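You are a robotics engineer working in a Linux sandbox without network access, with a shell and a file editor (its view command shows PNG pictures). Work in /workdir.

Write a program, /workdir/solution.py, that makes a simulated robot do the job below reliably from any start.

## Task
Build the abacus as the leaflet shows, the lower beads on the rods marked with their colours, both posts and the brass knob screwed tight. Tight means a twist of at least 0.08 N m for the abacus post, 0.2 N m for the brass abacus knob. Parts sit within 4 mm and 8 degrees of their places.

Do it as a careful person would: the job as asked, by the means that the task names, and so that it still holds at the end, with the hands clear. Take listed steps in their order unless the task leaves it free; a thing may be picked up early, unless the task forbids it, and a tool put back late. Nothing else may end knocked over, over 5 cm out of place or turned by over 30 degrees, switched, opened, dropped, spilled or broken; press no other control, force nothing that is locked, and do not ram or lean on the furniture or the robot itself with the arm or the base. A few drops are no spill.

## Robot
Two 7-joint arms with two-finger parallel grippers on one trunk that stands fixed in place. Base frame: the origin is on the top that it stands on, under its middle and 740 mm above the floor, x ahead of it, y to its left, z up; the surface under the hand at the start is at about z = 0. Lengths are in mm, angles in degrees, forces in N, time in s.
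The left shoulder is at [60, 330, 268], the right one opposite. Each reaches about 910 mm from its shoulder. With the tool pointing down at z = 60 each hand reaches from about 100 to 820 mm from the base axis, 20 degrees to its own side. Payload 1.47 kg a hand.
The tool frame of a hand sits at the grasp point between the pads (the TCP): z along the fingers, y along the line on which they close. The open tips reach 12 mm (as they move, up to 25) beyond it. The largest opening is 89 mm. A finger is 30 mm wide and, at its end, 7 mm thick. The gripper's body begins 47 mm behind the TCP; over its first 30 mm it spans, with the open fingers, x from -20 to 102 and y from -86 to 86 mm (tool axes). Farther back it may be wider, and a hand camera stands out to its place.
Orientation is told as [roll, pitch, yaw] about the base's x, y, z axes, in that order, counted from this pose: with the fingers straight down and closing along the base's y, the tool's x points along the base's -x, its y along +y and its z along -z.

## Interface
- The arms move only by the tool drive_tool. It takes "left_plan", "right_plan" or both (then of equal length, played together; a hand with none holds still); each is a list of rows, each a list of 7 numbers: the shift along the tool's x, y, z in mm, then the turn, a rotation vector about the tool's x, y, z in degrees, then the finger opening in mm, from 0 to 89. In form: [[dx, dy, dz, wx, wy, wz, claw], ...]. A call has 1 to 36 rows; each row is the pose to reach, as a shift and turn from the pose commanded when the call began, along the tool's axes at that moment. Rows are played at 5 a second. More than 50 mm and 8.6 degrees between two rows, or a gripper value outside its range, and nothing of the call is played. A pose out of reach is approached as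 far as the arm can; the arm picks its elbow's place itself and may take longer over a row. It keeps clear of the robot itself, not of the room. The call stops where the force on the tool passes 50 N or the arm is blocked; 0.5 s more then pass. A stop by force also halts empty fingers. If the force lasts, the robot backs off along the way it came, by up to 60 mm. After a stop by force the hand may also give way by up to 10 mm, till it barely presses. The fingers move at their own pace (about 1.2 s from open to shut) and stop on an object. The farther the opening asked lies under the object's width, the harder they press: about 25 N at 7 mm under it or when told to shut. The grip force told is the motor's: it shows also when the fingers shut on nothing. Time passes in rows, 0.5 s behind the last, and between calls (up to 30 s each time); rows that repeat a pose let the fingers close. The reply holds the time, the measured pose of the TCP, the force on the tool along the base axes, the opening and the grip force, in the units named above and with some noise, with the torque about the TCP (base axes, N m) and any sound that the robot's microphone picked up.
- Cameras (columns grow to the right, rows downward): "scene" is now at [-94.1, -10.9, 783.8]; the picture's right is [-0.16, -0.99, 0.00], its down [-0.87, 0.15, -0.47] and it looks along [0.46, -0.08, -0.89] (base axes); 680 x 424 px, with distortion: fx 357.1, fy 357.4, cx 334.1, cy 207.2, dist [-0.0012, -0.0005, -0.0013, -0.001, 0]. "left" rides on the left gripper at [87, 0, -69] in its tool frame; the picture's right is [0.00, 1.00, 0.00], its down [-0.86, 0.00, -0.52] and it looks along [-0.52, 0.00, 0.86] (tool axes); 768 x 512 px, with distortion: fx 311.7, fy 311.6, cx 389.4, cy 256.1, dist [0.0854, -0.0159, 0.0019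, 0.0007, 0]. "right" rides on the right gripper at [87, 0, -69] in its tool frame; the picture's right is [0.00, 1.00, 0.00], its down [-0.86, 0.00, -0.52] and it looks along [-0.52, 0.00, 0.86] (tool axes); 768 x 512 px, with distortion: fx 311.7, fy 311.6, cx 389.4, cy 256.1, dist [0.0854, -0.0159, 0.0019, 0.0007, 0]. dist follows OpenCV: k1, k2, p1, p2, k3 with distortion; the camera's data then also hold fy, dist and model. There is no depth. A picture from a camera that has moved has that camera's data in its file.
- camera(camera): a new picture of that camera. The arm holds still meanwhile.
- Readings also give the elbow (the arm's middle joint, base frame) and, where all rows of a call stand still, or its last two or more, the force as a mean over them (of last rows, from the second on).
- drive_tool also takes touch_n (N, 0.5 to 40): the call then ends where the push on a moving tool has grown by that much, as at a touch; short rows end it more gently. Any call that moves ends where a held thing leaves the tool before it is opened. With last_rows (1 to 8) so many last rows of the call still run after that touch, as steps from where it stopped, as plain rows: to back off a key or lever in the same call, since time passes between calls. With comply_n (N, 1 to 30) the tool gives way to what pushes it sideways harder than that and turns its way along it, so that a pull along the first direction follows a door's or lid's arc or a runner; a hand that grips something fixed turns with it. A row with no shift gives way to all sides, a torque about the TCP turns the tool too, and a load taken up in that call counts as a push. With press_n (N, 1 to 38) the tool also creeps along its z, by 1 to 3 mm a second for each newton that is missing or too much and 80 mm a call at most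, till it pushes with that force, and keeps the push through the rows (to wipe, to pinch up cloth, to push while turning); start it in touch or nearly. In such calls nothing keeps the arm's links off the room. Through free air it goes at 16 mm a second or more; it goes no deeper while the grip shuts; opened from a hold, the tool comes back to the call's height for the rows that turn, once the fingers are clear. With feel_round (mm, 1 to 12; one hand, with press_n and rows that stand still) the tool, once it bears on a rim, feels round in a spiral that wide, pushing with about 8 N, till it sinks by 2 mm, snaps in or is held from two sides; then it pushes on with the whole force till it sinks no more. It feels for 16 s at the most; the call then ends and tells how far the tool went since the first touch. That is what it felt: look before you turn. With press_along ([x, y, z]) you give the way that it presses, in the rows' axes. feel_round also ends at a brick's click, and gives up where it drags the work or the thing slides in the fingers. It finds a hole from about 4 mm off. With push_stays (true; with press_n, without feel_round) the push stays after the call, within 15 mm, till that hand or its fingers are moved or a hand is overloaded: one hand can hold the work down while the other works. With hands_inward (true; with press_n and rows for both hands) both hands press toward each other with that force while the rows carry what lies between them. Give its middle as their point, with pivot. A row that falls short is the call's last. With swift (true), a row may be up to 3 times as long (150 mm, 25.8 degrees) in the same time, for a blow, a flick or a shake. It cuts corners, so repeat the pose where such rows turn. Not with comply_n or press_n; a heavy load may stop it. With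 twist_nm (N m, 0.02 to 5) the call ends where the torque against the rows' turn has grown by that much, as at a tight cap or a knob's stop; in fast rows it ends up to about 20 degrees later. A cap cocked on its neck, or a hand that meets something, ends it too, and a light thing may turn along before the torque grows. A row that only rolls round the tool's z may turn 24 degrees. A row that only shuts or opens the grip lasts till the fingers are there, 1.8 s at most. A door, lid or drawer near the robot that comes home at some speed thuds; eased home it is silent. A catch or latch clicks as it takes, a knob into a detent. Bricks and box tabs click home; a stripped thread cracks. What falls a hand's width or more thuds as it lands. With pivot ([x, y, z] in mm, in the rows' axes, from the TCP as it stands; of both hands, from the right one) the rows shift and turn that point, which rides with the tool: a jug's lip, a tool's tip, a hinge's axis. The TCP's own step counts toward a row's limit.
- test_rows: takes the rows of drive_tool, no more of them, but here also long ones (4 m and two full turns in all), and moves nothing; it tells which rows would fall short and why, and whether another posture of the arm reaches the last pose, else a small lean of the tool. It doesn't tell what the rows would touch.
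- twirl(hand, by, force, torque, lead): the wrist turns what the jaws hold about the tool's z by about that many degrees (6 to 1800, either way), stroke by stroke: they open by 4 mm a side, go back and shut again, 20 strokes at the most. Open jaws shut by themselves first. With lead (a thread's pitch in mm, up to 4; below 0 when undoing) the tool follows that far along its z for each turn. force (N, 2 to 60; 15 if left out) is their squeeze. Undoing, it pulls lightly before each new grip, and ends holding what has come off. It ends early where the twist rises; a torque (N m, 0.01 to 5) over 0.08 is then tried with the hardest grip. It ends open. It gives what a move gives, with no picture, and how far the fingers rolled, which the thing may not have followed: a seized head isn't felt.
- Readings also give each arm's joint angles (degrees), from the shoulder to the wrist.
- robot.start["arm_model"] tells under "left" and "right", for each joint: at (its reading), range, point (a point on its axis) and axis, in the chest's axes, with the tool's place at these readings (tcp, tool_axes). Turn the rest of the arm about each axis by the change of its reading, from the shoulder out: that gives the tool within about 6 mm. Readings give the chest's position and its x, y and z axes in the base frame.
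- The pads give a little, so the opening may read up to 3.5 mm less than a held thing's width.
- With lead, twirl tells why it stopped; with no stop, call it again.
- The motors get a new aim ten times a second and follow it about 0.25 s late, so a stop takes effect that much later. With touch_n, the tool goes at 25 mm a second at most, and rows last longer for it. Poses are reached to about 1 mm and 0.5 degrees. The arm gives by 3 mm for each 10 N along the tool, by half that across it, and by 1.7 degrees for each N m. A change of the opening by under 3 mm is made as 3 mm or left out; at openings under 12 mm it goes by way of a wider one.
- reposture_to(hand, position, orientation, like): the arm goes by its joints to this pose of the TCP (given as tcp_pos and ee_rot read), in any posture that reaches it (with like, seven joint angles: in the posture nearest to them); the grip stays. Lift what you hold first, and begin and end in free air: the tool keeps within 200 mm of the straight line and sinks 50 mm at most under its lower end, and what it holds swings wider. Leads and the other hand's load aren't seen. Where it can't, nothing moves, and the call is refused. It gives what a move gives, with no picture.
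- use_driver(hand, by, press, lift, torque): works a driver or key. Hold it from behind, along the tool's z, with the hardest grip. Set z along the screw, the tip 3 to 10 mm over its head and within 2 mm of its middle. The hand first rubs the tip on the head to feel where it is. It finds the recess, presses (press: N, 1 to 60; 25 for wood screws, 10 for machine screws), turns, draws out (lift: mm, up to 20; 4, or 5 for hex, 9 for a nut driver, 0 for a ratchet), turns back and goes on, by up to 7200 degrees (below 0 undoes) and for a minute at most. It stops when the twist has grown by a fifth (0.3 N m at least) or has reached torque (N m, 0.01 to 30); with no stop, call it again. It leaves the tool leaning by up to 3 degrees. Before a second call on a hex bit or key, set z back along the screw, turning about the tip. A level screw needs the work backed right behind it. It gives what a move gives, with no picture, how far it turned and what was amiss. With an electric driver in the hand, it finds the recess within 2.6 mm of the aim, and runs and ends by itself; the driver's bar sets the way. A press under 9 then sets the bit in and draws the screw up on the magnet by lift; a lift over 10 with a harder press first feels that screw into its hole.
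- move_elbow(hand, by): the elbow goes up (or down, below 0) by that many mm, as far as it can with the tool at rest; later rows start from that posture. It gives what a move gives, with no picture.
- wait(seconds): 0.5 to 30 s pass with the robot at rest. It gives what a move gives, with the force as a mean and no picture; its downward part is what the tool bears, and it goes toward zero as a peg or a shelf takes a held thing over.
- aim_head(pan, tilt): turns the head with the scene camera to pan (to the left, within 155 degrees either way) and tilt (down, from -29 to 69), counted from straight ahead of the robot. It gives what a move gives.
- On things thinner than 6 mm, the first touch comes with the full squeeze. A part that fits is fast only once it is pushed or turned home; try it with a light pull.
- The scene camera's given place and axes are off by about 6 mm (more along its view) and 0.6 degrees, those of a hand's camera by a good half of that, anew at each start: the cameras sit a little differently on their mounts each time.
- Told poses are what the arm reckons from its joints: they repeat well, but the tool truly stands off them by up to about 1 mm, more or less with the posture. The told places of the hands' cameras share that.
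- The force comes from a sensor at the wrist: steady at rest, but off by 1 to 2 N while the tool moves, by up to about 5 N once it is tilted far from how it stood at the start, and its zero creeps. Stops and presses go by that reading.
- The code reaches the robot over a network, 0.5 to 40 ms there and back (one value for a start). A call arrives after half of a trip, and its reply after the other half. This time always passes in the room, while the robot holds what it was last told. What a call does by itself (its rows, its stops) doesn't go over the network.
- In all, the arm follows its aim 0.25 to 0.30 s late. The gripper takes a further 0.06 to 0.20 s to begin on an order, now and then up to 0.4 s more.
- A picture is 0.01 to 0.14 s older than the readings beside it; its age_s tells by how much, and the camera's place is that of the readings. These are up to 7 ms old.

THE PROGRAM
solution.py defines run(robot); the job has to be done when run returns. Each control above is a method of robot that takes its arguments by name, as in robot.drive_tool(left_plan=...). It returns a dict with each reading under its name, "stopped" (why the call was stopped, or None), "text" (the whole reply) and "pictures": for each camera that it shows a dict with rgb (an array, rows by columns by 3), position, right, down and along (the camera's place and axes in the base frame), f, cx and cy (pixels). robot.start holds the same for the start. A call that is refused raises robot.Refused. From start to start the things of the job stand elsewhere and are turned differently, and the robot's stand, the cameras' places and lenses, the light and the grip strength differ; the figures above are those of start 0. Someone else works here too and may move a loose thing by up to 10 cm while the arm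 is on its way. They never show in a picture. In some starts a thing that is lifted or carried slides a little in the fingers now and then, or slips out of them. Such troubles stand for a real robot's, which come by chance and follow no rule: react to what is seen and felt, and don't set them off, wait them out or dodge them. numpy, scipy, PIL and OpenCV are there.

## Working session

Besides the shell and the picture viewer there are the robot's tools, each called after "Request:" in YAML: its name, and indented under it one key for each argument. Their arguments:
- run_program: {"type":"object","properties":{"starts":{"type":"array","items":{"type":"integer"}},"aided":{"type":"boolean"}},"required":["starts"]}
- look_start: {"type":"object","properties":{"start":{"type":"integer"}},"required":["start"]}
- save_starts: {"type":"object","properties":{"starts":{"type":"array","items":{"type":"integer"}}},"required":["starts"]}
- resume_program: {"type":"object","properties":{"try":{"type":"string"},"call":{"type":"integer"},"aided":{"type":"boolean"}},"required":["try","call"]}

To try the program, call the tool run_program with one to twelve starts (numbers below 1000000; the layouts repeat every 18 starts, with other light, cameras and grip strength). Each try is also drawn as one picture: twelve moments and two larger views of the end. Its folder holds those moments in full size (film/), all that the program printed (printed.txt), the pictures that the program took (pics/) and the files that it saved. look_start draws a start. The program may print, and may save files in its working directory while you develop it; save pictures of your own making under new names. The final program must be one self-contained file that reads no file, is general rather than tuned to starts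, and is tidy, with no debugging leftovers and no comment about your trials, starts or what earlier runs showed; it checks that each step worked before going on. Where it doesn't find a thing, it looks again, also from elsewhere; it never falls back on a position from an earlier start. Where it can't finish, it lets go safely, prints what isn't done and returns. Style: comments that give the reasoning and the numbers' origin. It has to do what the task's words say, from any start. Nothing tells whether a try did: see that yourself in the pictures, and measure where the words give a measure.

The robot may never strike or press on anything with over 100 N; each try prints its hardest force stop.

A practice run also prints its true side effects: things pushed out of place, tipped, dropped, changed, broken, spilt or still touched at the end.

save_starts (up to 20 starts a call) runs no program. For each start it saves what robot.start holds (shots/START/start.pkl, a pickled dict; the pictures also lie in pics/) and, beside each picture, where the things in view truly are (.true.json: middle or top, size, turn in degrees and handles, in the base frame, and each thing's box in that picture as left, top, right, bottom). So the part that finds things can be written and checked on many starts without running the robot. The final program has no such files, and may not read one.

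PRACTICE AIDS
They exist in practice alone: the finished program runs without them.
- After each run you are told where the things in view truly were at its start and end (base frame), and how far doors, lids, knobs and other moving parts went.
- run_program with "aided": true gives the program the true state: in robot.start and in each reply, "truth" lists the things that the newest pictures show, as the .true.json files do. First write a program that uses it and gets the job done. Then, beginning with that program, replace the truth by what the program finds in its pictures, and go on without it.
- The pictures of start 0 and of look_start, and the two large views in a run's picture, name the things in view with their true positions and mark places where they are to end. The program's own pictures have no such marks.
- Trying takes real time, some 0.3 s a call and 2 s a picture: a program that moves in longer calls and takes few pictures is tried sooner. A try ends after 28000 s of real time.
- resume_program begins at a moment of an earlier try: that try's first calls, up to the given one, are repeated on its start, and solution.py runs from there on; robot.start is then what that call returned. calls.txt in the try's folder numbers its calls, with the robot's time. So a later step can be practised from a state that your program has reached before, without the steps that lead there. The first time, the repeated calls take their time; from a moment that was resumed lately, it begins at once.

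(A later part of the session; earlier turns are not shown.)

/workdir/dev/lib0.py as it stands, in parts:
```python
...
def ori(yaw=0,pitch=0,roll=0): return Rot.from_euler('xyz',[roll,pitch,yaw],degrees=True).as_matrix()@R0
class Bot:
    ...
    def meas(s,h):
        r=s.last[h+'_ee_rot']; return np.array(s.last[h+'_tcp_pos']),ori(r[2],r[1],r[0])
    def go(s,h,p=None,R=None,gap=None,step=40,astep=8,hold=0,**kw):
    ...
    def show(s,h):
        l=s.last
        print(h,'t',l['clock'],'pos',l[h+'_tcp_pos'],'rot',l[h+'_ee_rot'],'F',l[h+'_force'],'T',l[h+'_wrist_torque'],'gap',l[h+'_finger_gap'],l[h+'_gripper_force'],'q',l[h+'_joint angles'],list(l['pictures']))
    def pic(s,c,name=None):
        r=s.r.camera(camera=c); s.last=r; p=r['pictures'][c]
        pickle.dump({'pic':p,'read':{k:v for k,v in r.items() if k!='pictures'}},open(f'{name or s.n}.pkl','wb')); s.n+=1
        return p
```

View /workdir/tmp/a.png

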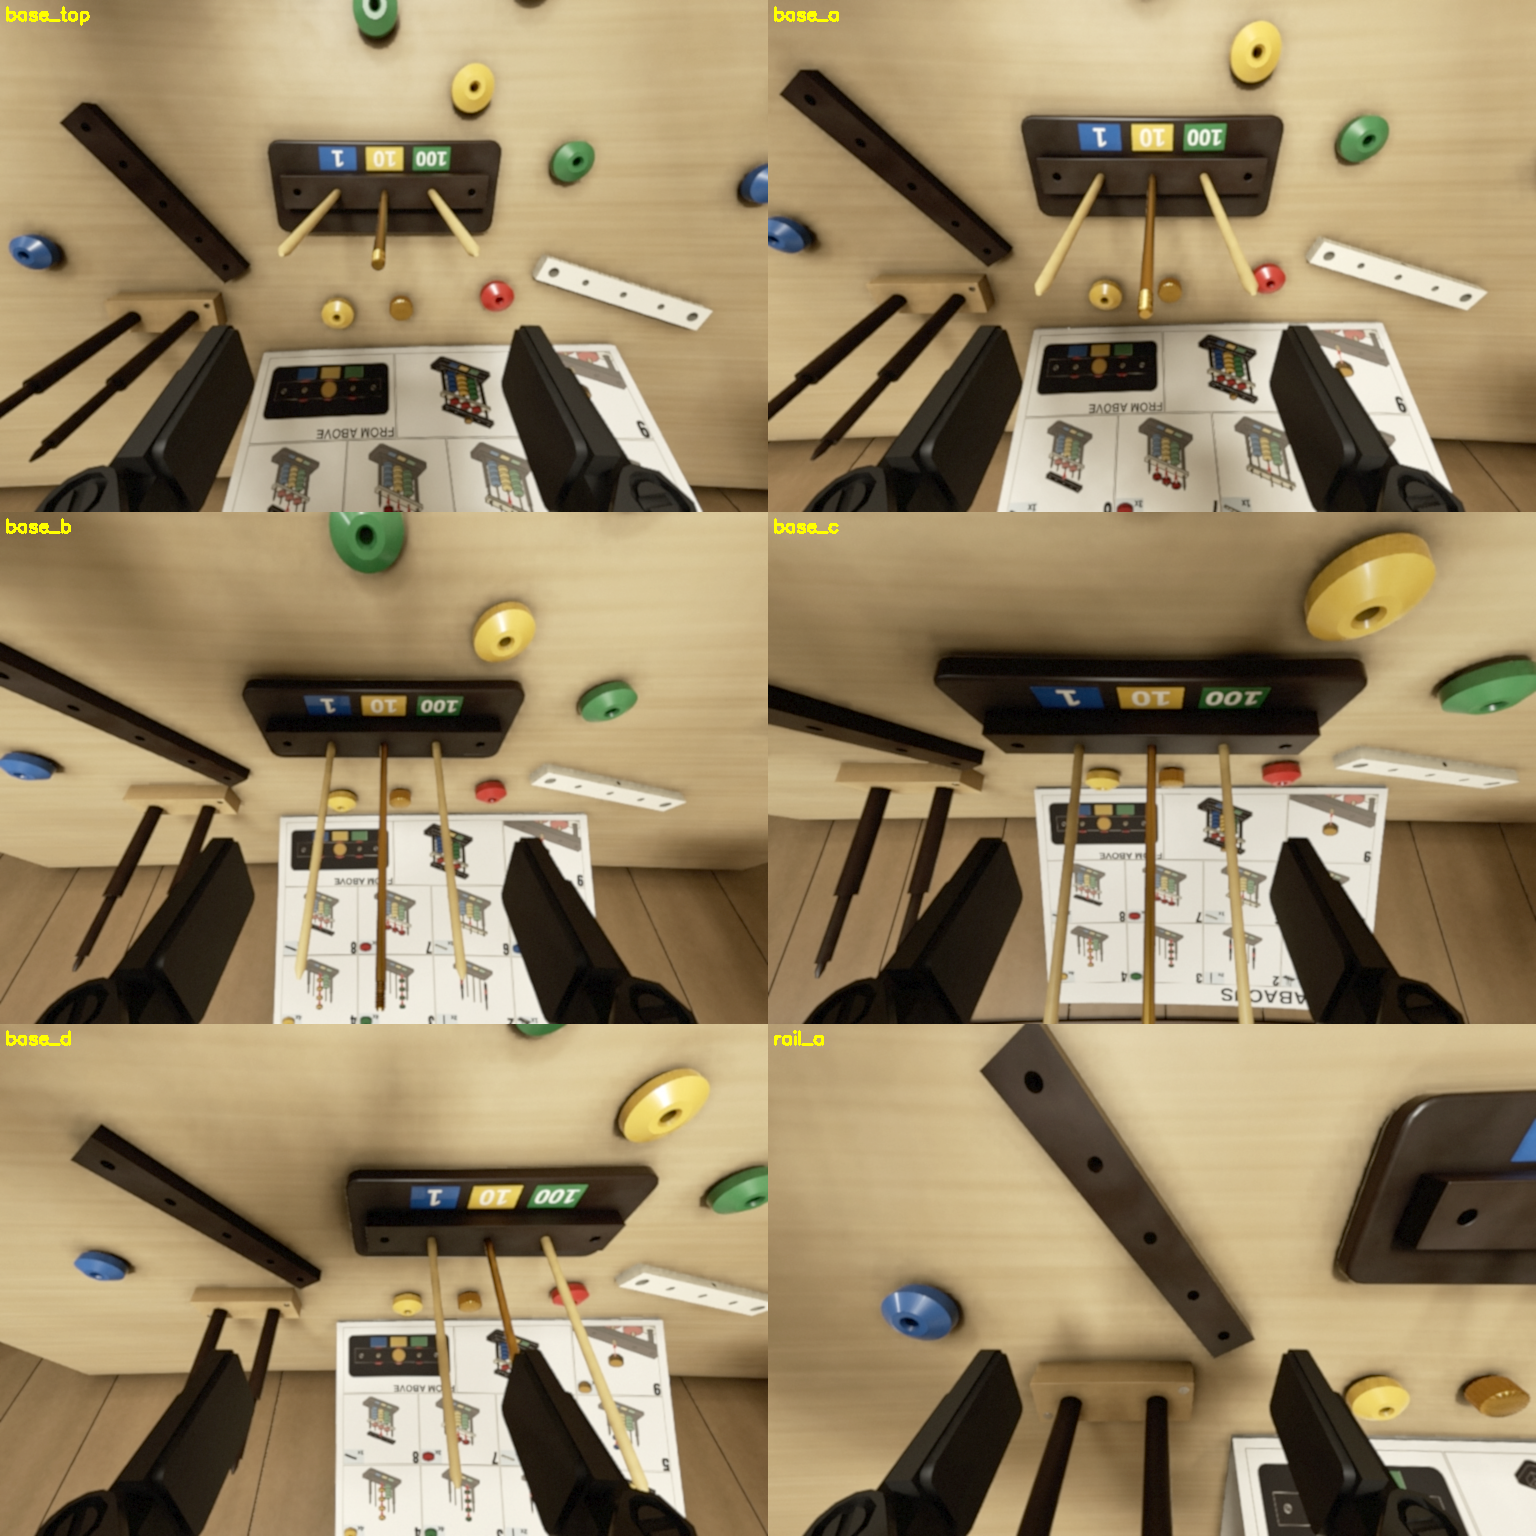

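View /workdir/tmp/b.png

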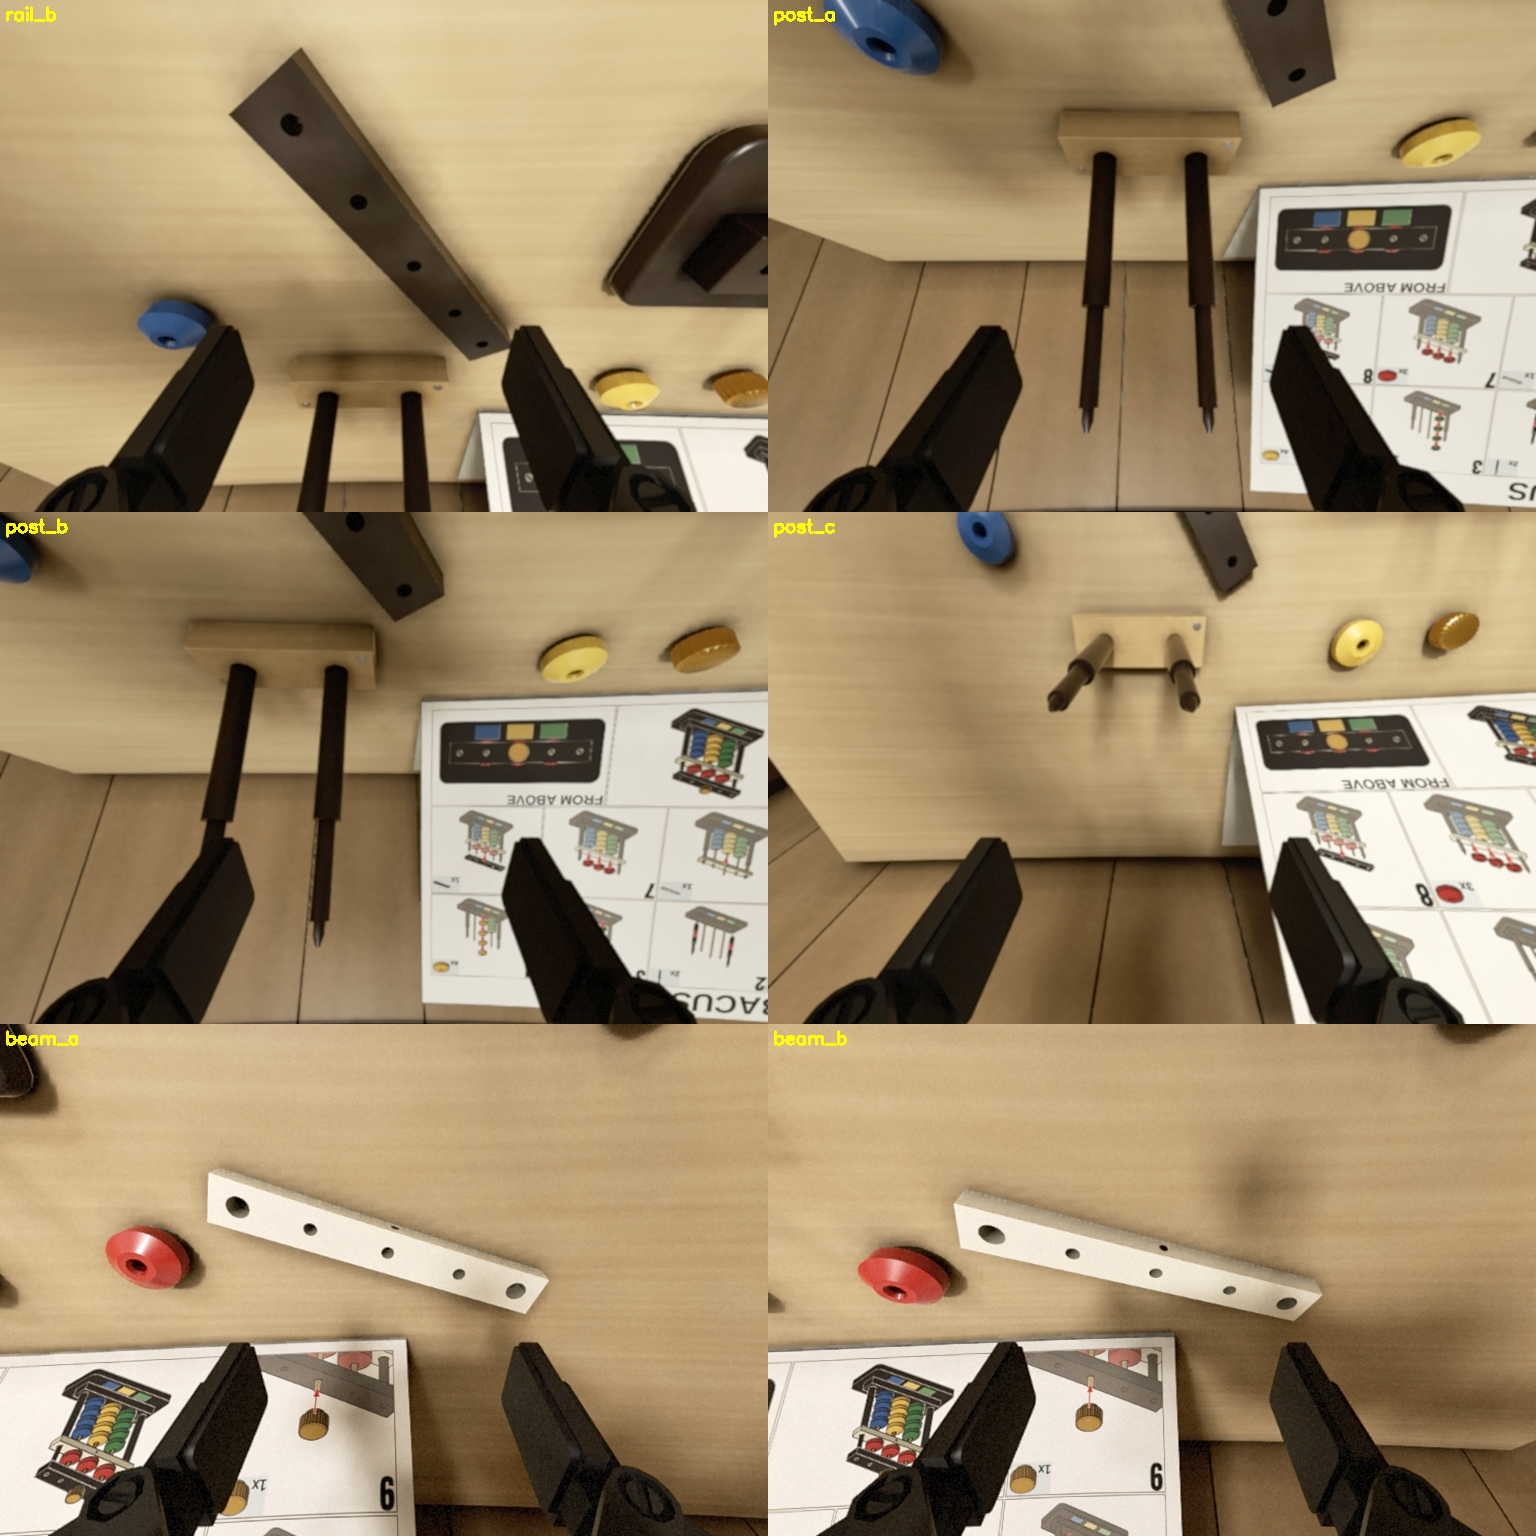

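View /workdir/tmp/c.png

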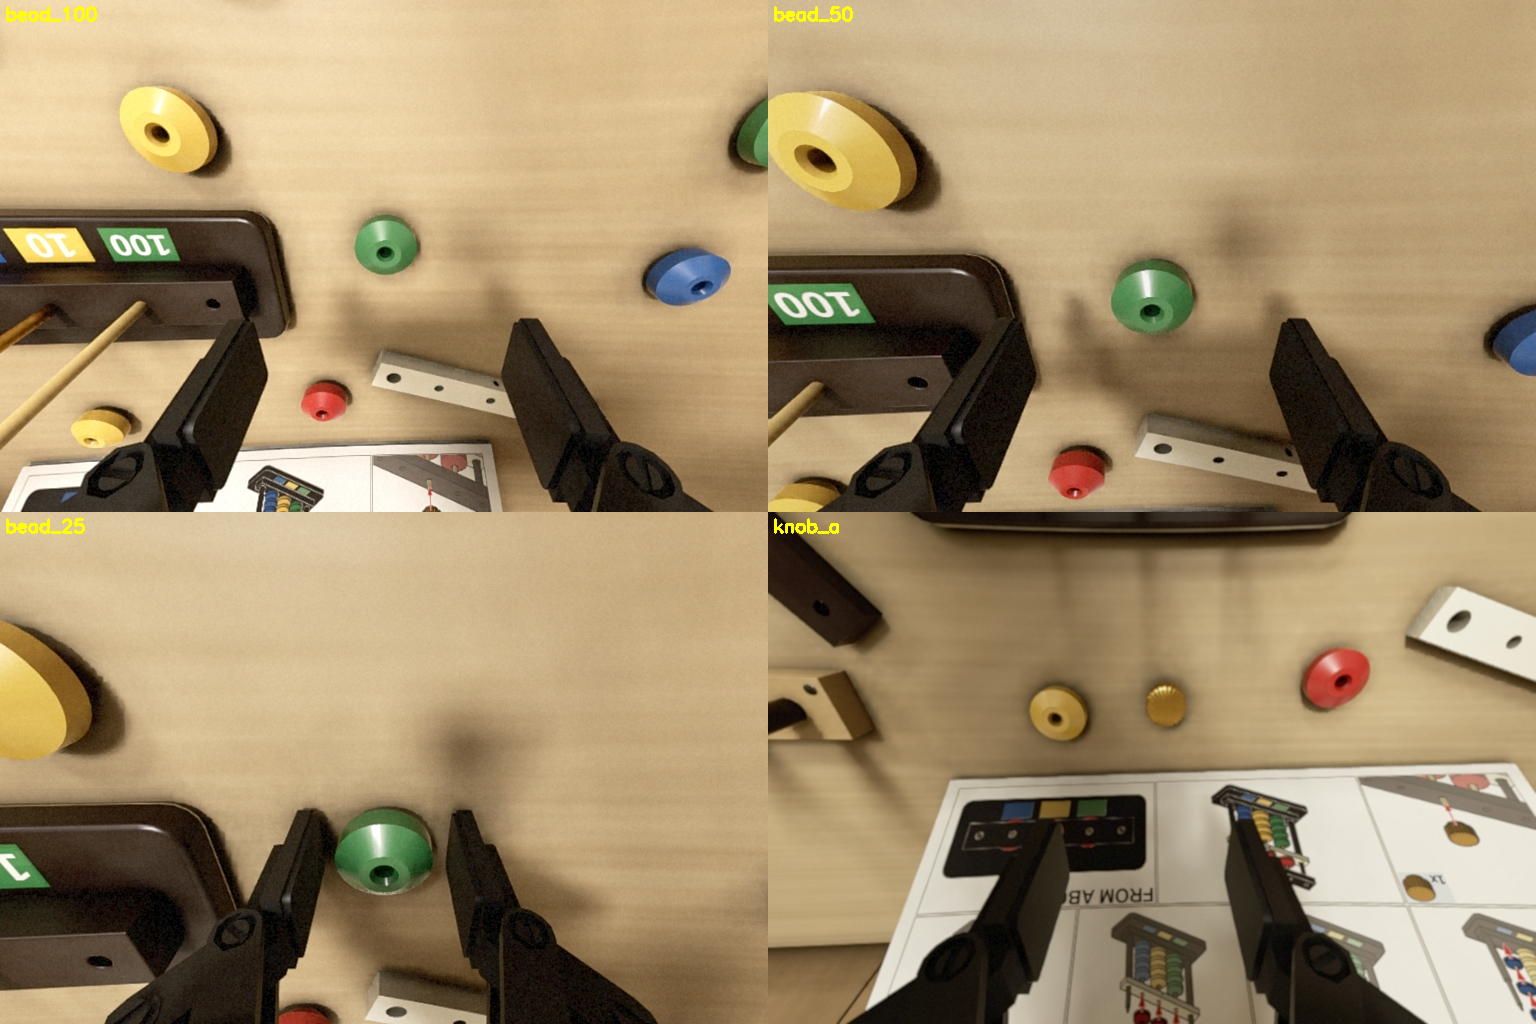

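```bash
cd /workdir; cat > tmp/cam.py <<'E'
import pickle,cv2,numpy as np
class Cam:
    def __init__(s,p):
        s.rgb=p['rgb']; s.pos=np.array(p['position'],float)
        R=np.array([p['right'],p['down'],p['along']],float); u,_,v=np.linalg.svd(R); s.R=u@v
        s.K=np.array([[p['f'],0,p['cx']],[0,p.get('fy',p['f']),p['cy']],[0,0,1.]]); s.d=np.array(p.get('dist',np.zeros(5)),float)
    def px(s,P):
        P=np.asarray(P,float); q=(P-s.pos)@s.R.T
        x,y=q[...,0]/q[...,2],q[...,1]/q[...,2]; r=x*x+y*y; k1,k2,p1,p2,k3=s.d
        g=1+r*(k1+r*(k2+r*k3))
        return np.stack([s.K[0,0]*(x*g+2*p1*x*y+p2*(r+2*x*x))+s.K[0,2],s.K[1,1]*(y*g+2*p2*x*y+p1*(r+2*y*y))+s.K[1,2]],-1)
    def ray(s,uv):
        uv=np.asarray(uv,float); n=cv2.undistortPointsIter(uv.reshape(-1,1,2),s.K,s.d,None,None,(3,30,1e-9)).reshape(uv.shape)
        return np.concatenate([n,np.ones(uv.shape[:-1]+(1,))],-1)@s.R
    def plane(s,uv,z,ax=2):
        r=s.ray(uv); return s.pos+r*((z-s.pos[ax])/r[...,ax])[...,None]
def load(d,n): return Cam(pickle.load(open(f'{d}/{n}.pkl','rb'))['pic'])
def ortho(c,o,ex,ey,w,h,res,grid=10,gam=.6):
    a=np.arange(0,w,res); b=np.arange(0,h,res)
    P=np.array(o,float)+a[None,:,None]*np.array(ex)+b[:,None,None]*np.array(ey)
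    uv=c.px(P).astype(np.float32)
    im=cv2.remap(c.rgb[:,:,::-1],uv[...,0],uv[...,1],cv2.INTER_CUBIC)
    im=(255*(im/255.)**gam).astype(np.uint8)
    if grid:
        for g in np.arange(0,w,grid):
            for k in np.arange(0,h,grid): cv2.circle(im,(int(round(g/res)),int(round(k/res))),1,(255,255,0),-1)
    return im
E
cd tmp; python3 - <<'E'
from cam import *
d='../runs/004_start0'
a=ortho(load(d,'base_b'),[380,22,220],[0,-1,0],[0,0,-1],240,230,.3)
b=ortho(load(d,'post_a'),[520,-280,220],[0,-1,0],[0,0,-1],120,230,.3)
cv2.imwrite('a.png',np.hstack([a,b]))
a=ortho(load(d,'base_a'),[440,22,30],[0,-1,0],[-1,0,0],240,120,.2)
b=ortho(load(d,'base_a'),[440,22,14],[0,-1,0],[-1,0,0],240,120,.2)
cv2.imwrite('b.png',np.vstack([a,b]))
E
```

```text
(no output)
```

View /workdir/tmp/a.png

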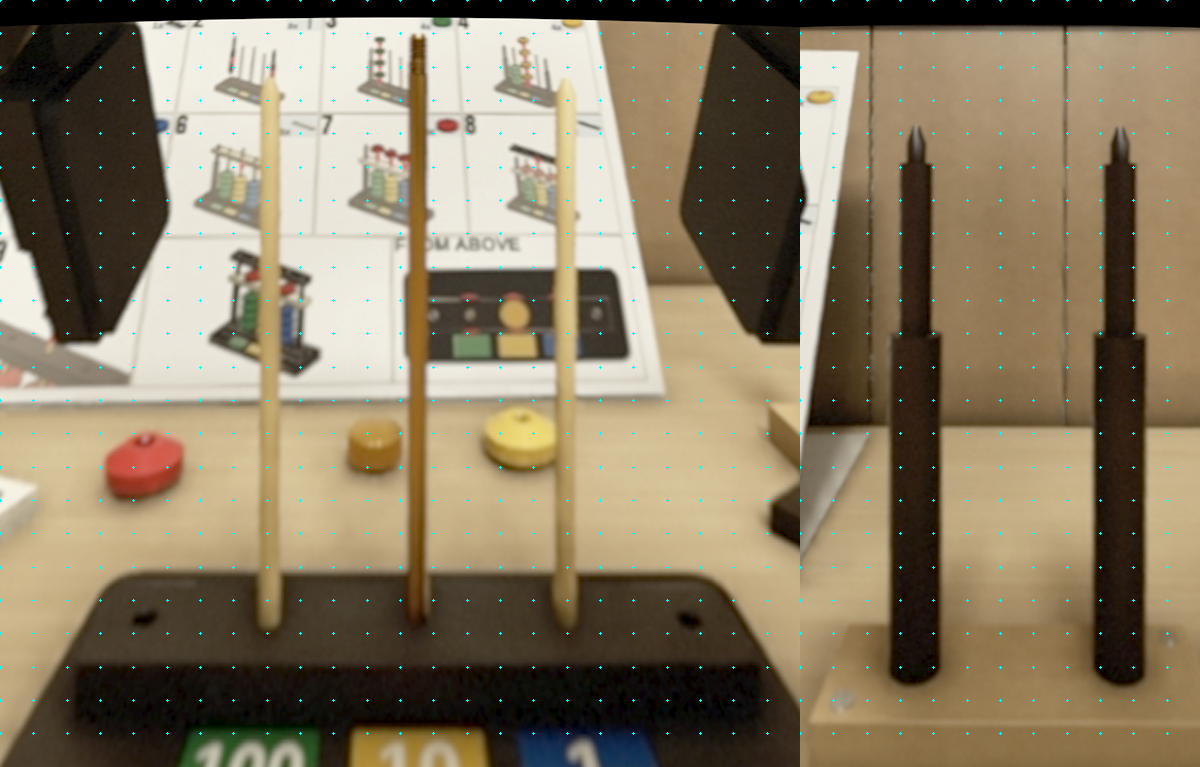

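View /workdir/tmp/b.png

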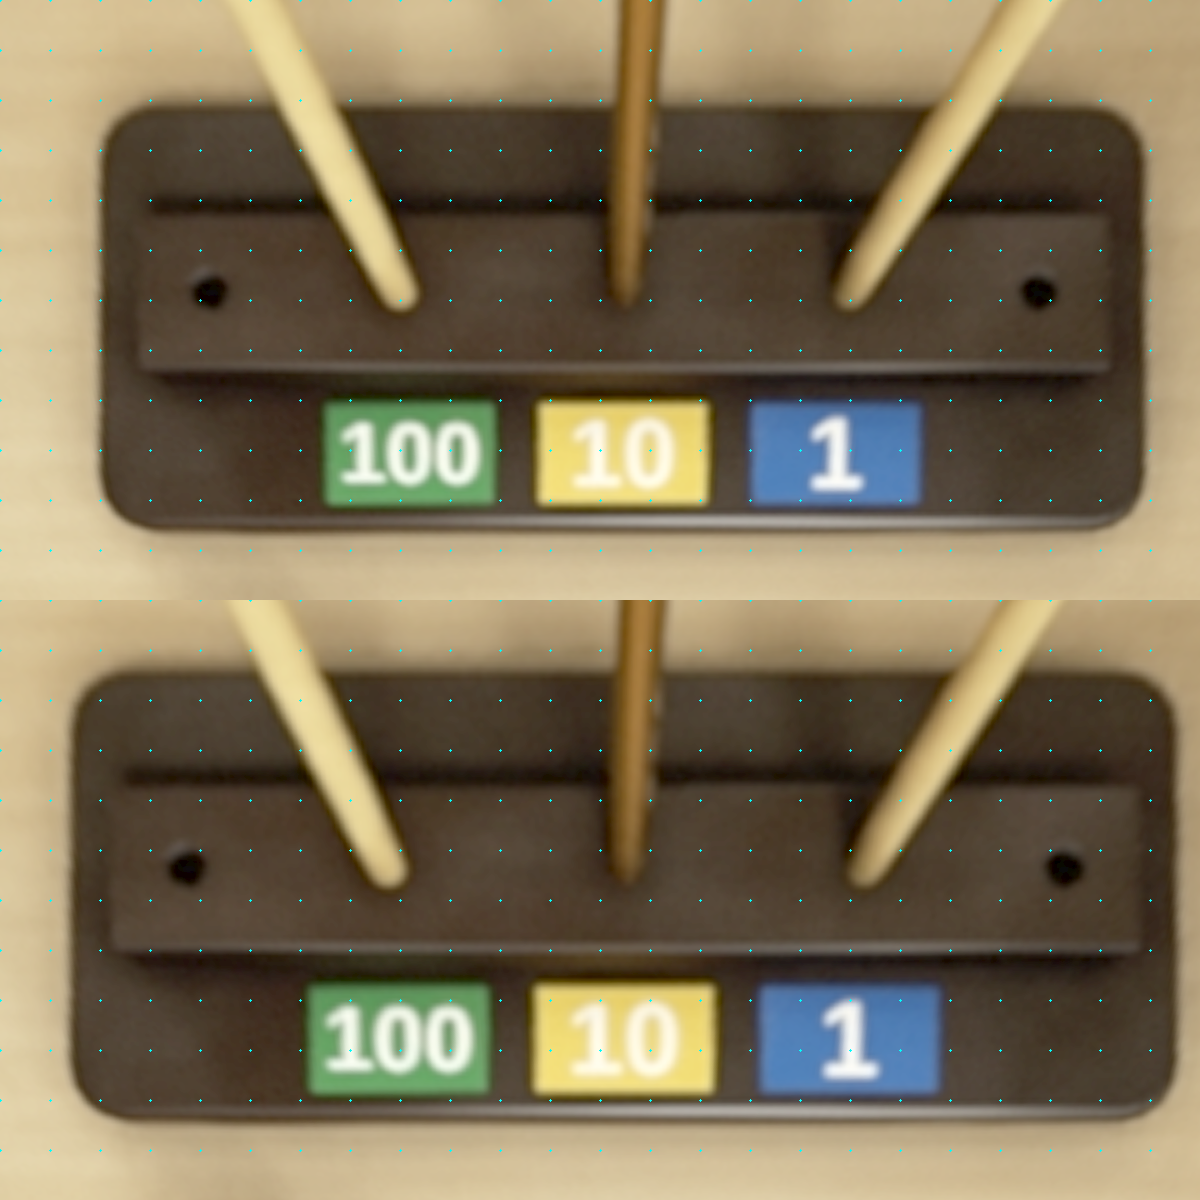

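```bash
cd /workdir/tmp; python3 - <<'E'
from cam import *
d='../runs/004_start0'
def al(c,cen,yaw,z):
    ex=np.array([np.cos(np.radians(yaw)),np.sin(np.radians(yaw)),0]); ey=np.array([ex[1],-ex[0],0])
    return ortho(c,np.array([*cen,z])-110*ex-30*ey,ex,ey,220,60,.15,grid=5)
a=al(load(d,'beam_a'),[496,160],-109,12)
b=al(load(d,'rail_b'),[397,-314],-146,14)
c=cv2.resize(load(d,'bead_25').rgb[280:400,320:450,::-1],None,fx=4,fy=4,interpolation=cv2.INTER_CUBIC)
e=cv2.resize(load(d,'post_b').rgb[80:200,650:768,::-1],None,fx=4,fy=4,interpolation=cv2.INTER_CUBIC)
f=cv2.resize(load(d,'base_c').rgb[10:130,530:680,::-1],(475,480),interpolation=cv2.INTER_CUBIC)
g=np.hstack([c,e,f]); 
cv2.imwrite('a.png',np.vstack([a,b,cv2.resize(g,(a.shape[1],480))]))
import pickle
for i in range(18):
    s=pickle.load(open(f'../shots/{i}/start.pkl','rb'))
    p=s['pictures']
    print(i,s['arm_model']['left']['point'][0],s['arm_model']['right']['point'][0],p['scene']['position'],p['scene']['f'],p['left']['f'],p['right']['f'],p['left']['dist'],p['left']['rgb'].shape,s['left_joint angles'],s['right_joint angles'])
E
```

```text
0 [60.0, 330.0, 0.0] [60.0, -330.0, 0.0] [-94.1 -10.9 783.8] 357.1 311.7 311.7 [ 0.0854 -0.0159  0.0019  0.0007  0.    ] (512, 768, 3) [82.1, -47.1, -44.5, 122.7, -31.0, 94.1, -134.0] [29.7, 1.9, 5.2, 107.4, -0.2, 70.8, -145.0]
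1 [60.0, 330.0, 0.0] [60.0, -330.0, 0.0] [-89.1   7.9 788.2] 265.1 311.7 311.7 [ 0.0854 -0.0159  0.0019  0.0007  0.    ] (512, 768, 3) [64.7, -47.0, -38.1, 131.9, -26.8, 88.5, -142.6] [27.9, 0.6, 5.4, 112.9, -0.1, 66.5, -146.7]
2 [60.0, 330.0, 0.0] [60.0, -330.0, 0.0] [-103.3  -12.5  776.7] 337.0 311.7 311.7 [ 0.0854 -0.0159  0.0019  0.0007  0.    ] (512, 768, 3) [61.3, -25.1, -23.4, 124.0, -9.9, 79.4, -138.3] [63.1, -31.3, -24.9, 121.9, -12.6, 87.0, -137.9]
3 [60.0, 330.0, 0.0] [60.0, -330.0, 0.0] [-93.6 -20.1 786.2] 343.9 311.7 311.7 [ 0.0854 -0.0159  0.0019  0.0007  0.    ] (512, 768, 3) [23.3, 1.2, 6.0, 106.2, -0.1, 72.6, -150.6] [-92.2, -16.9, 29.0, 125.6, 8.6, 69.5, 112.7]
4 [60.0, 330.0, 0.0] [60.0, -330.0, 0.0] [-94.1  -9.8 783.7] 365.2 311.7 311.7 [ 0.0854 -0.0159  0.0019  0.0007  0.    ] (512, 768, 3) [37.7, -22.3, -16.3, 126.7, -6.3, 74.9, -155.8] [83.3, -18.9, -50.1, 117.1, -14.8, 75.7, -141.5]
5 [60.0, 330.0, 0.0] [60.0, -330.0, 0.0] [-99.5  -5.7 778.8] 279.6 311.7 311.7 [ 0.0854 -0.0159  0.0019  0.0007  0.    ] (512, 768, 3) [11.3, 4.0, 19.5, 109.4, -1.5, 66.8, -148.8] [71.2, -47.7, -40.5, 129.0, -28.8, 90.7, -139.1]
6 [60.0, 330.0, 0.0] [60.0, -330.0, 0.0] [-97.1 -25.1 784.7] 274.8 311.7 311.7 [ 0.0854 -0.0159  0.0019  0.0007  0.    ] (512, 768, 3) [46.9, -13.7, -8.0, 116.7, -1.9, 76.9, -140.5] [73.6, -44.8, -40.1, 123.2, -27.1, 93.5, -139.1]
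7 [60.0, 330.0, 0.0] [60.0, -330.0, 0.0] [-93.7 -10.  784.1] 335.5 311.7 311.7 [ 0.0854 -0.0159  0.0019  0.0007  0.    ] (512, 768, 3) [114.4, -51.9, -83.7, 97.8, -51.4, 90.1, -145.5] [58.6, -11.2, -29.5, 119.6, -5.8, 70.3, -148.4]
8 [60.0, 330.0, 0.0] [60.0, -330.0, 0.0] [-98.4 -31.8 786.3] 316.3 311.7 311.7 [ 0.0854 -0.0159  0.0019  0.0007  0.    ] (512, 768, 3) [32.1, -7.6, 8.8, 107.8, 1.2, 79.6, -139.4] [66.1, -52.8, -35.7, 127.3, -27.9, 98.5, -141.5]
9 [60.0, 330.0, 0.0] [60.0, -330.0, 0.0] [-94.7  25.8 787.1] 306.8 311.7 311.7 [ 0.0854 -0.0159  0.0019  0.0007  0.    ] (512, 768, 3) [-42.2, -13.1, 16.6, 112.7, 3.8, 79.9, 153.3] [45.7, 4.9, 3.9, 100.2, -0.3, 74.9, -130.3]
10 [60.0, 330.0, 0.0] [60.0, -330.0, 0.0] [-97.6  12.2 781.1] 273.2 311.7 311.7 [ 0.0854 -0.0159  0.0019  0.0007  0.    ] (512, 768, 3) [-48.8, -14.1, 24.4, 122.3, 6.1, 70.7, 152.9] [43.7, 3.6, 4.8, 92.7, -0.3, 83.8, -131.5]
11 [60.0, 330.0, 0.0] [60.0, -330.0, 0.0] [-92.8  -2.9 784.4] 306.5 311.7 311.7 [ 0.0854 -0.0159  0.0019  0.0007  0.    ] (512, 768, 3) [82.5, -37.3, -50.2, 127.5, -28.3, 79.8, -135.7] [44.4, -14.3, -6.2, 121.0, -1.6, 73.1, -141.3]
12 [60.0, 330.0, 0.0] [60.0, -330.0, 0.0] [-89.6  -5.8 787.5] 336.0 311.7 311.7 [ 0.0854 -0.0159  0.0019  0.0007  0.    ] (512, 768, 3) [78.8, -27.1, -56.3, 124.9, -23.4, 72.4, -146.9] [83.3, -17.3, -50.9, 119.4, -14.1, 72.1, -141.9]
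13 [60.0, 330.0, 0.0] [60.0, -330.0, 0.0] [-100.4  -17.6  779.8] 291.1 311.7 311.7 [ 0.0854 -0.0159  0.0019  0.0007  0.    ] (512, 768, 3) [39.9, -12.3, -1.2, 112.2, -0.3, 80.1, -141.3] [85.5, -46.8, -52.6, 119.9, -35.3, 92.4, -138.0]
14 [60.0, 330.0, 0.0] [60.0, -330.0, 0.0] [-93.4 -14.1 785.1] 263.1 311.7 311.7 [ 0.0854 -0.0159  0.0019  0.0007  0.    ] (512, 768, 3) [39.7, -13.4, -13.8, 120.5, -3.3, 72.6, -152.7] [90.7, -44.9, -59.3, 124.8, -37.6, 83.8, -134.5]
15 [60.0, 330.0, 0.0] [60.0, -330.0, 0.0] [-91.2 -22.4 789.3] 323.3 311.7 311.7 [ 0.0854 -0.0159  0.0019  0.0007  0.    ] (512, 768, 3) [50.6, -9.5, -21.4, 116.0, -3.6, 73.0, -149.5] [72.6, -45.7, -40.8, 126.5, -27.9, 91.1, -139.0]
16 [60.0, 330.0, 0.0] [60.0, -330.0, 0.0] [-94.7   9.6 783.1] 305.1 311.7 311.7 [ 0.0854 -0.0159  0.0019  0.0007  0.    ] (512, 768, 3) [79.5, -57.7, -40.3, 125.8, -34.0, 102.2, -133.0] [29.5, 1.6, 5.2, 107.4, -0.1, 71.1, -145.2]
17 [60.0, 330.0, 0.0] [60.0, -330.0, 0.0] [-92.3   4.5 784.8] 293.0 311.7 311.7 [ 0.0854 -0.0159  0.0019  0.0007  0.    ] (512, 768, 3) [-46.3, -34.3, 16.8, 125.2, 9.3, 88.0, 147.3] [44.1, 3.9, 4.8, 94.0, -0.4, 82.1, -131.1]
```

View /workdir/tmp/a.png

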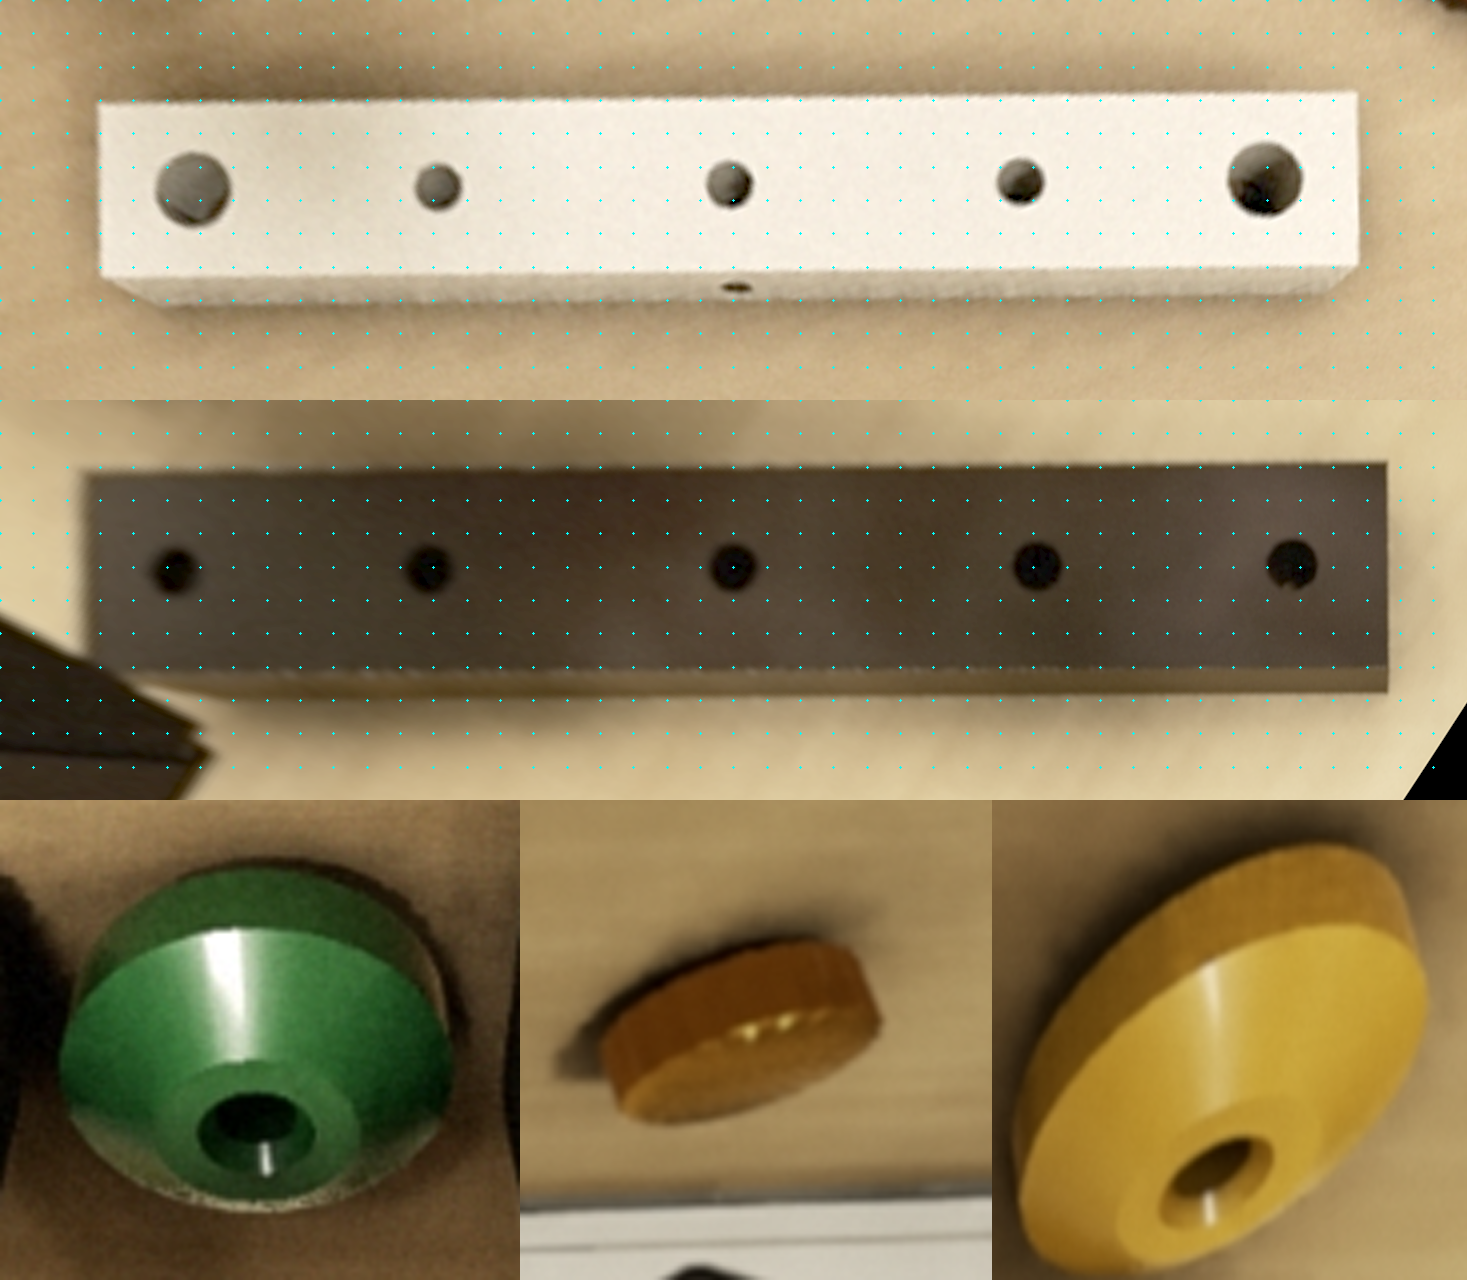

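```bash
cd /workdir; cat > dev/e3.py <<'E'
def extra(r):
    base={'clock','text','pictures','truth','chest position','chest axes','head pan, tilt'}
    print('   >>',{k:v for k,v in r.items() if k not in base and not k.startswith(('left_','right_')) and v is not None or 'mean' in k})
def run(robot):
    b=Bot(robot); h='right'
    b.go(h,[520,-310,260],ori(0,0),gap=40)
    b.go(h,[520,-310,168],hold=2); b.pic(h,'post_pre')
    extra(b.go(h,gap=0))
    b.pic(h,'post_grip')
    extra(b.go(h,[520,-310,200],step=8,hold=3))
    b.go(h,[520,-310,260],hold=3);b.pic(h,'post_up')
    b.go(h,[380,-260,220],hold=3);b.pic(h,'post_up2')
    extra(b.go(h,[380,-179,205],hold=3));b.pic(h,'post_over')
    extra(b.go(h,[380,-179,178],step=1,touch_n=3))
    b.pic(h,'post_touch')
    r=robot.drive_tool(right_plan=[[0,0,0,0,0,0,0]]*5,press_n=8,feel_round=4); b.last=r; b.show(h); extra(r)
    b.pic(h,'post_felt')
    for i in range(2):
        r=robot.twirl(hand=h,by=1800,force=15,torque=0.12,lead=1.0); b.last=r; b.show(h); extra(r)
        b.pic(h,f'post_tw{i}')
    b.cmd[h]=b.meas(h)
    b.go(h,[380,-179,280],gap=30)
    b.go(h,[300,-98,280],ori(0,-10),gap=89,hold=2);b.pic(h,'post_done')
E
cat dev/lib0.py dev/e3.py > solution.py
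```

```text
(no output)
```

Request:
run_program:
  starts: [0]

```text
start 0: the program crashed; ended at 150 s after 20 calls; force stops 0; side effects: none; picture: runs/005_start0/film.png
truly, at the start (base frame, mm): toy abacus base middle [380.0, -98.0, 103.0], turned -90.0 degrees; green abacus bead middle [197.0, -161.0, 10.0], turned -179.0 degrees; green abacus bead middle [356.0, 79.0, 10.0], turned -21.0 degrees; green abacus bead middle [239.0, -105.0, 10.0], turned -108.0 degrees; green abacus bead middle [295.0, 263.0, 10.0], turned 117.0 degrees; yellow abacus bead middle [76.0, -198.0, 10.0], turned -72.0 degrees; yellow abacus bead middle [294.0, -21.0, 10.0], turned 100.0 degrees; yellow abacus bead middle [524.0, -153.0, 10.0], turned -136.0 degrees; yellow abacus bead middle [76.0, 222.0, 10.0], turned 172.0 degrees; blue abacus bead middle [104.0, 84.0, 10.0], turned -24.0 degrees; blue abacus bead middle [448.0, -451.0, 10.0], turned 137.0 degrees; blue abacus bead middle [213.0, 18.0, 10.0], turned -172.0 degrees; blue abacus bead middle [379.0, 256.0, 10.0], turned -140.0 degrees; red abacus bead middle [196.0, -386.0, 10.0], turned 123.0 degrees; red abacus bead middle [142.0, 184.0, 10.0], turned -100.0 degrees; red abacus bead middle [501.0, 28.0, 10.0], turned 97.0 degrees
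truly, at the end (base frame, mm): toy abacus base middle [352.0, -112.0, 103.0], turned -73.0 degrees; green abacus bead middle [197.0, -161.0, 10.0], turned -179.0 degrees; green abacus bead middle [356.0, 79.0, 10.0], turned -21.0 degrees; green abacus bead middle [239.0, -105.0, 10.0], turned -108.0 degrees; green abacus bead middle [295.0, 263.0, 10.0], turned 117.0 degrees; yellow abacus bead middle [76.0, -198.0, 10.0], turned -72.0 degrees; yellow abacus bead middle [263.0, -31.0, 10.0], turned 95.0 degrees; yellow abacus bead middle [524.0, -153.0, 10.0], turned -136.0 degrees; yellow abacus bead middle [76.0, 222.0, 10.0], turned 172.0 degrees; blue abacus bead middle [104.0, 84.0, 10.0], turned -24.0 degrees; blue abacus bead middle [448.0, -451.0, 10.0], turned 137.0 degrees; blue abacus bead middle [213.0, 18.0, 10.0], turned -172.0 degrees; blue abacus bead middle [379.0, 256.0, 10.0], turned -140.0 degrees; red abacus bead middle [196.0, -386.0, 10.0], turned 123.0 degrees; red abacus bead middle [142.0, 184.0, 10.0], turned -100.0 degrees; red abacus bead middle [501.0, 28.0, 10.0], turned 97.0 degrees
, 140.8, -23.2, 63.6, -135.2] []
   >> {'left_mean force': [0.11, -0.03, -0.06], 'right_mean force': [0.12, 0.5, -0.44], "right joints allow a turn about the tool's z of": [360.0, -70.0]}
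STOP stopped in row 22 (right hand): the force on the tool changed by as much as was asked; the commanded pose now lies on the row's line, as far along as the tool got
right t 18.3 pos [380.4, -179.4, 184.3] rot [0.0, 0.0, 0.1] F [0.1, -0.3, 0.3] T [-0.02, 0.01, -0.02] gap 10.0 24.8 q [74.8, -28.4, -46.3, 143.1, -23.5, 59.6, -135.5] []
   >> {'stopped': "stopped in row 22 (right hand): the force on the tool changed by as much as was asked; the commanded pose now lies on the row's line, as far along as the tool got", "right joints allow a turn about the tool's z of": [330.0, -70.0], 'stopped in row 22 (right hand)': "the force on the tool changed by as much as was asked; the commanded pose now lies on the row's line, as far along as the tool got"}
right t 30.9 pos [376.3, -189.5, 183.9] rot [0.2, -0.1, 0.3] F [-4.2, 2.4, 6.6] T [-0.01, 0.05, 0.0] gap 10.0 24.6 q [72.5, -30.2, -45.2, 144.5, -24.2, 59.9, -136.2] []
   >> {'left_mean force': [0.08, -0.06, -0.1], 'right_mean force': [-1.61, -0.45, 7.61], "right joints allow a turn about the tool's z of": [340.0, -70.0], 'the right tool went since the first touch': [-4.1, -10.1, -0.4]}
right t 94.4 pos [376.1, -189.1, 180.2] rot [-0.1, 0.0, 50.2] F [-0.1, 0.1, 0.1] T [-0.04, -0.02, -0.01] gap 15.6 0.1 q [-5.2, -23.5, 27.8, 145.6, 12.9, 56.0, 143.1] []
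   >> {'left_mean force': [0.1, -0.01, -0.2], 'right_mean force': [0.3, 0.22, -0.45], 'fingers rolled': 1210.0, 'strokes': 7}
right t 150.0 pos [376.6, -189.3, 179.2] rot [0.1, 0.0, 176.2] F [0.2, 0.1, 0.0] T [-0.01, 0.03, -0.01] gap 15.6 0.1 q [9.8, -21.2, 13.6, 145.9, 5.9, 54.9, 23.0] []
   >> {'stopped': 'the twist at the wrist rose to the torque asked for', 'left_mean force': [0.06, -0.08, -0.25], 'right_mean force': [0.12, 0.09, 0.09], 'fingers rolled': 403.0, 'strokes': 7}
Traceback (most recent call last):
  File "solution.py", line 59, in run
    b.cmd[h]=b.meas(h)
             ~~~~~~^^^
  File "solution.py", line 12, in meas
    r=s.last[h+'_ee_rot']; return np.array(s.last[h+'_tcp_pos']),ori(r[2],r[1],r[0])
      ~~~~~~^^^^^^^^^^^^^
KeyError: 'right_ee_rot'
```

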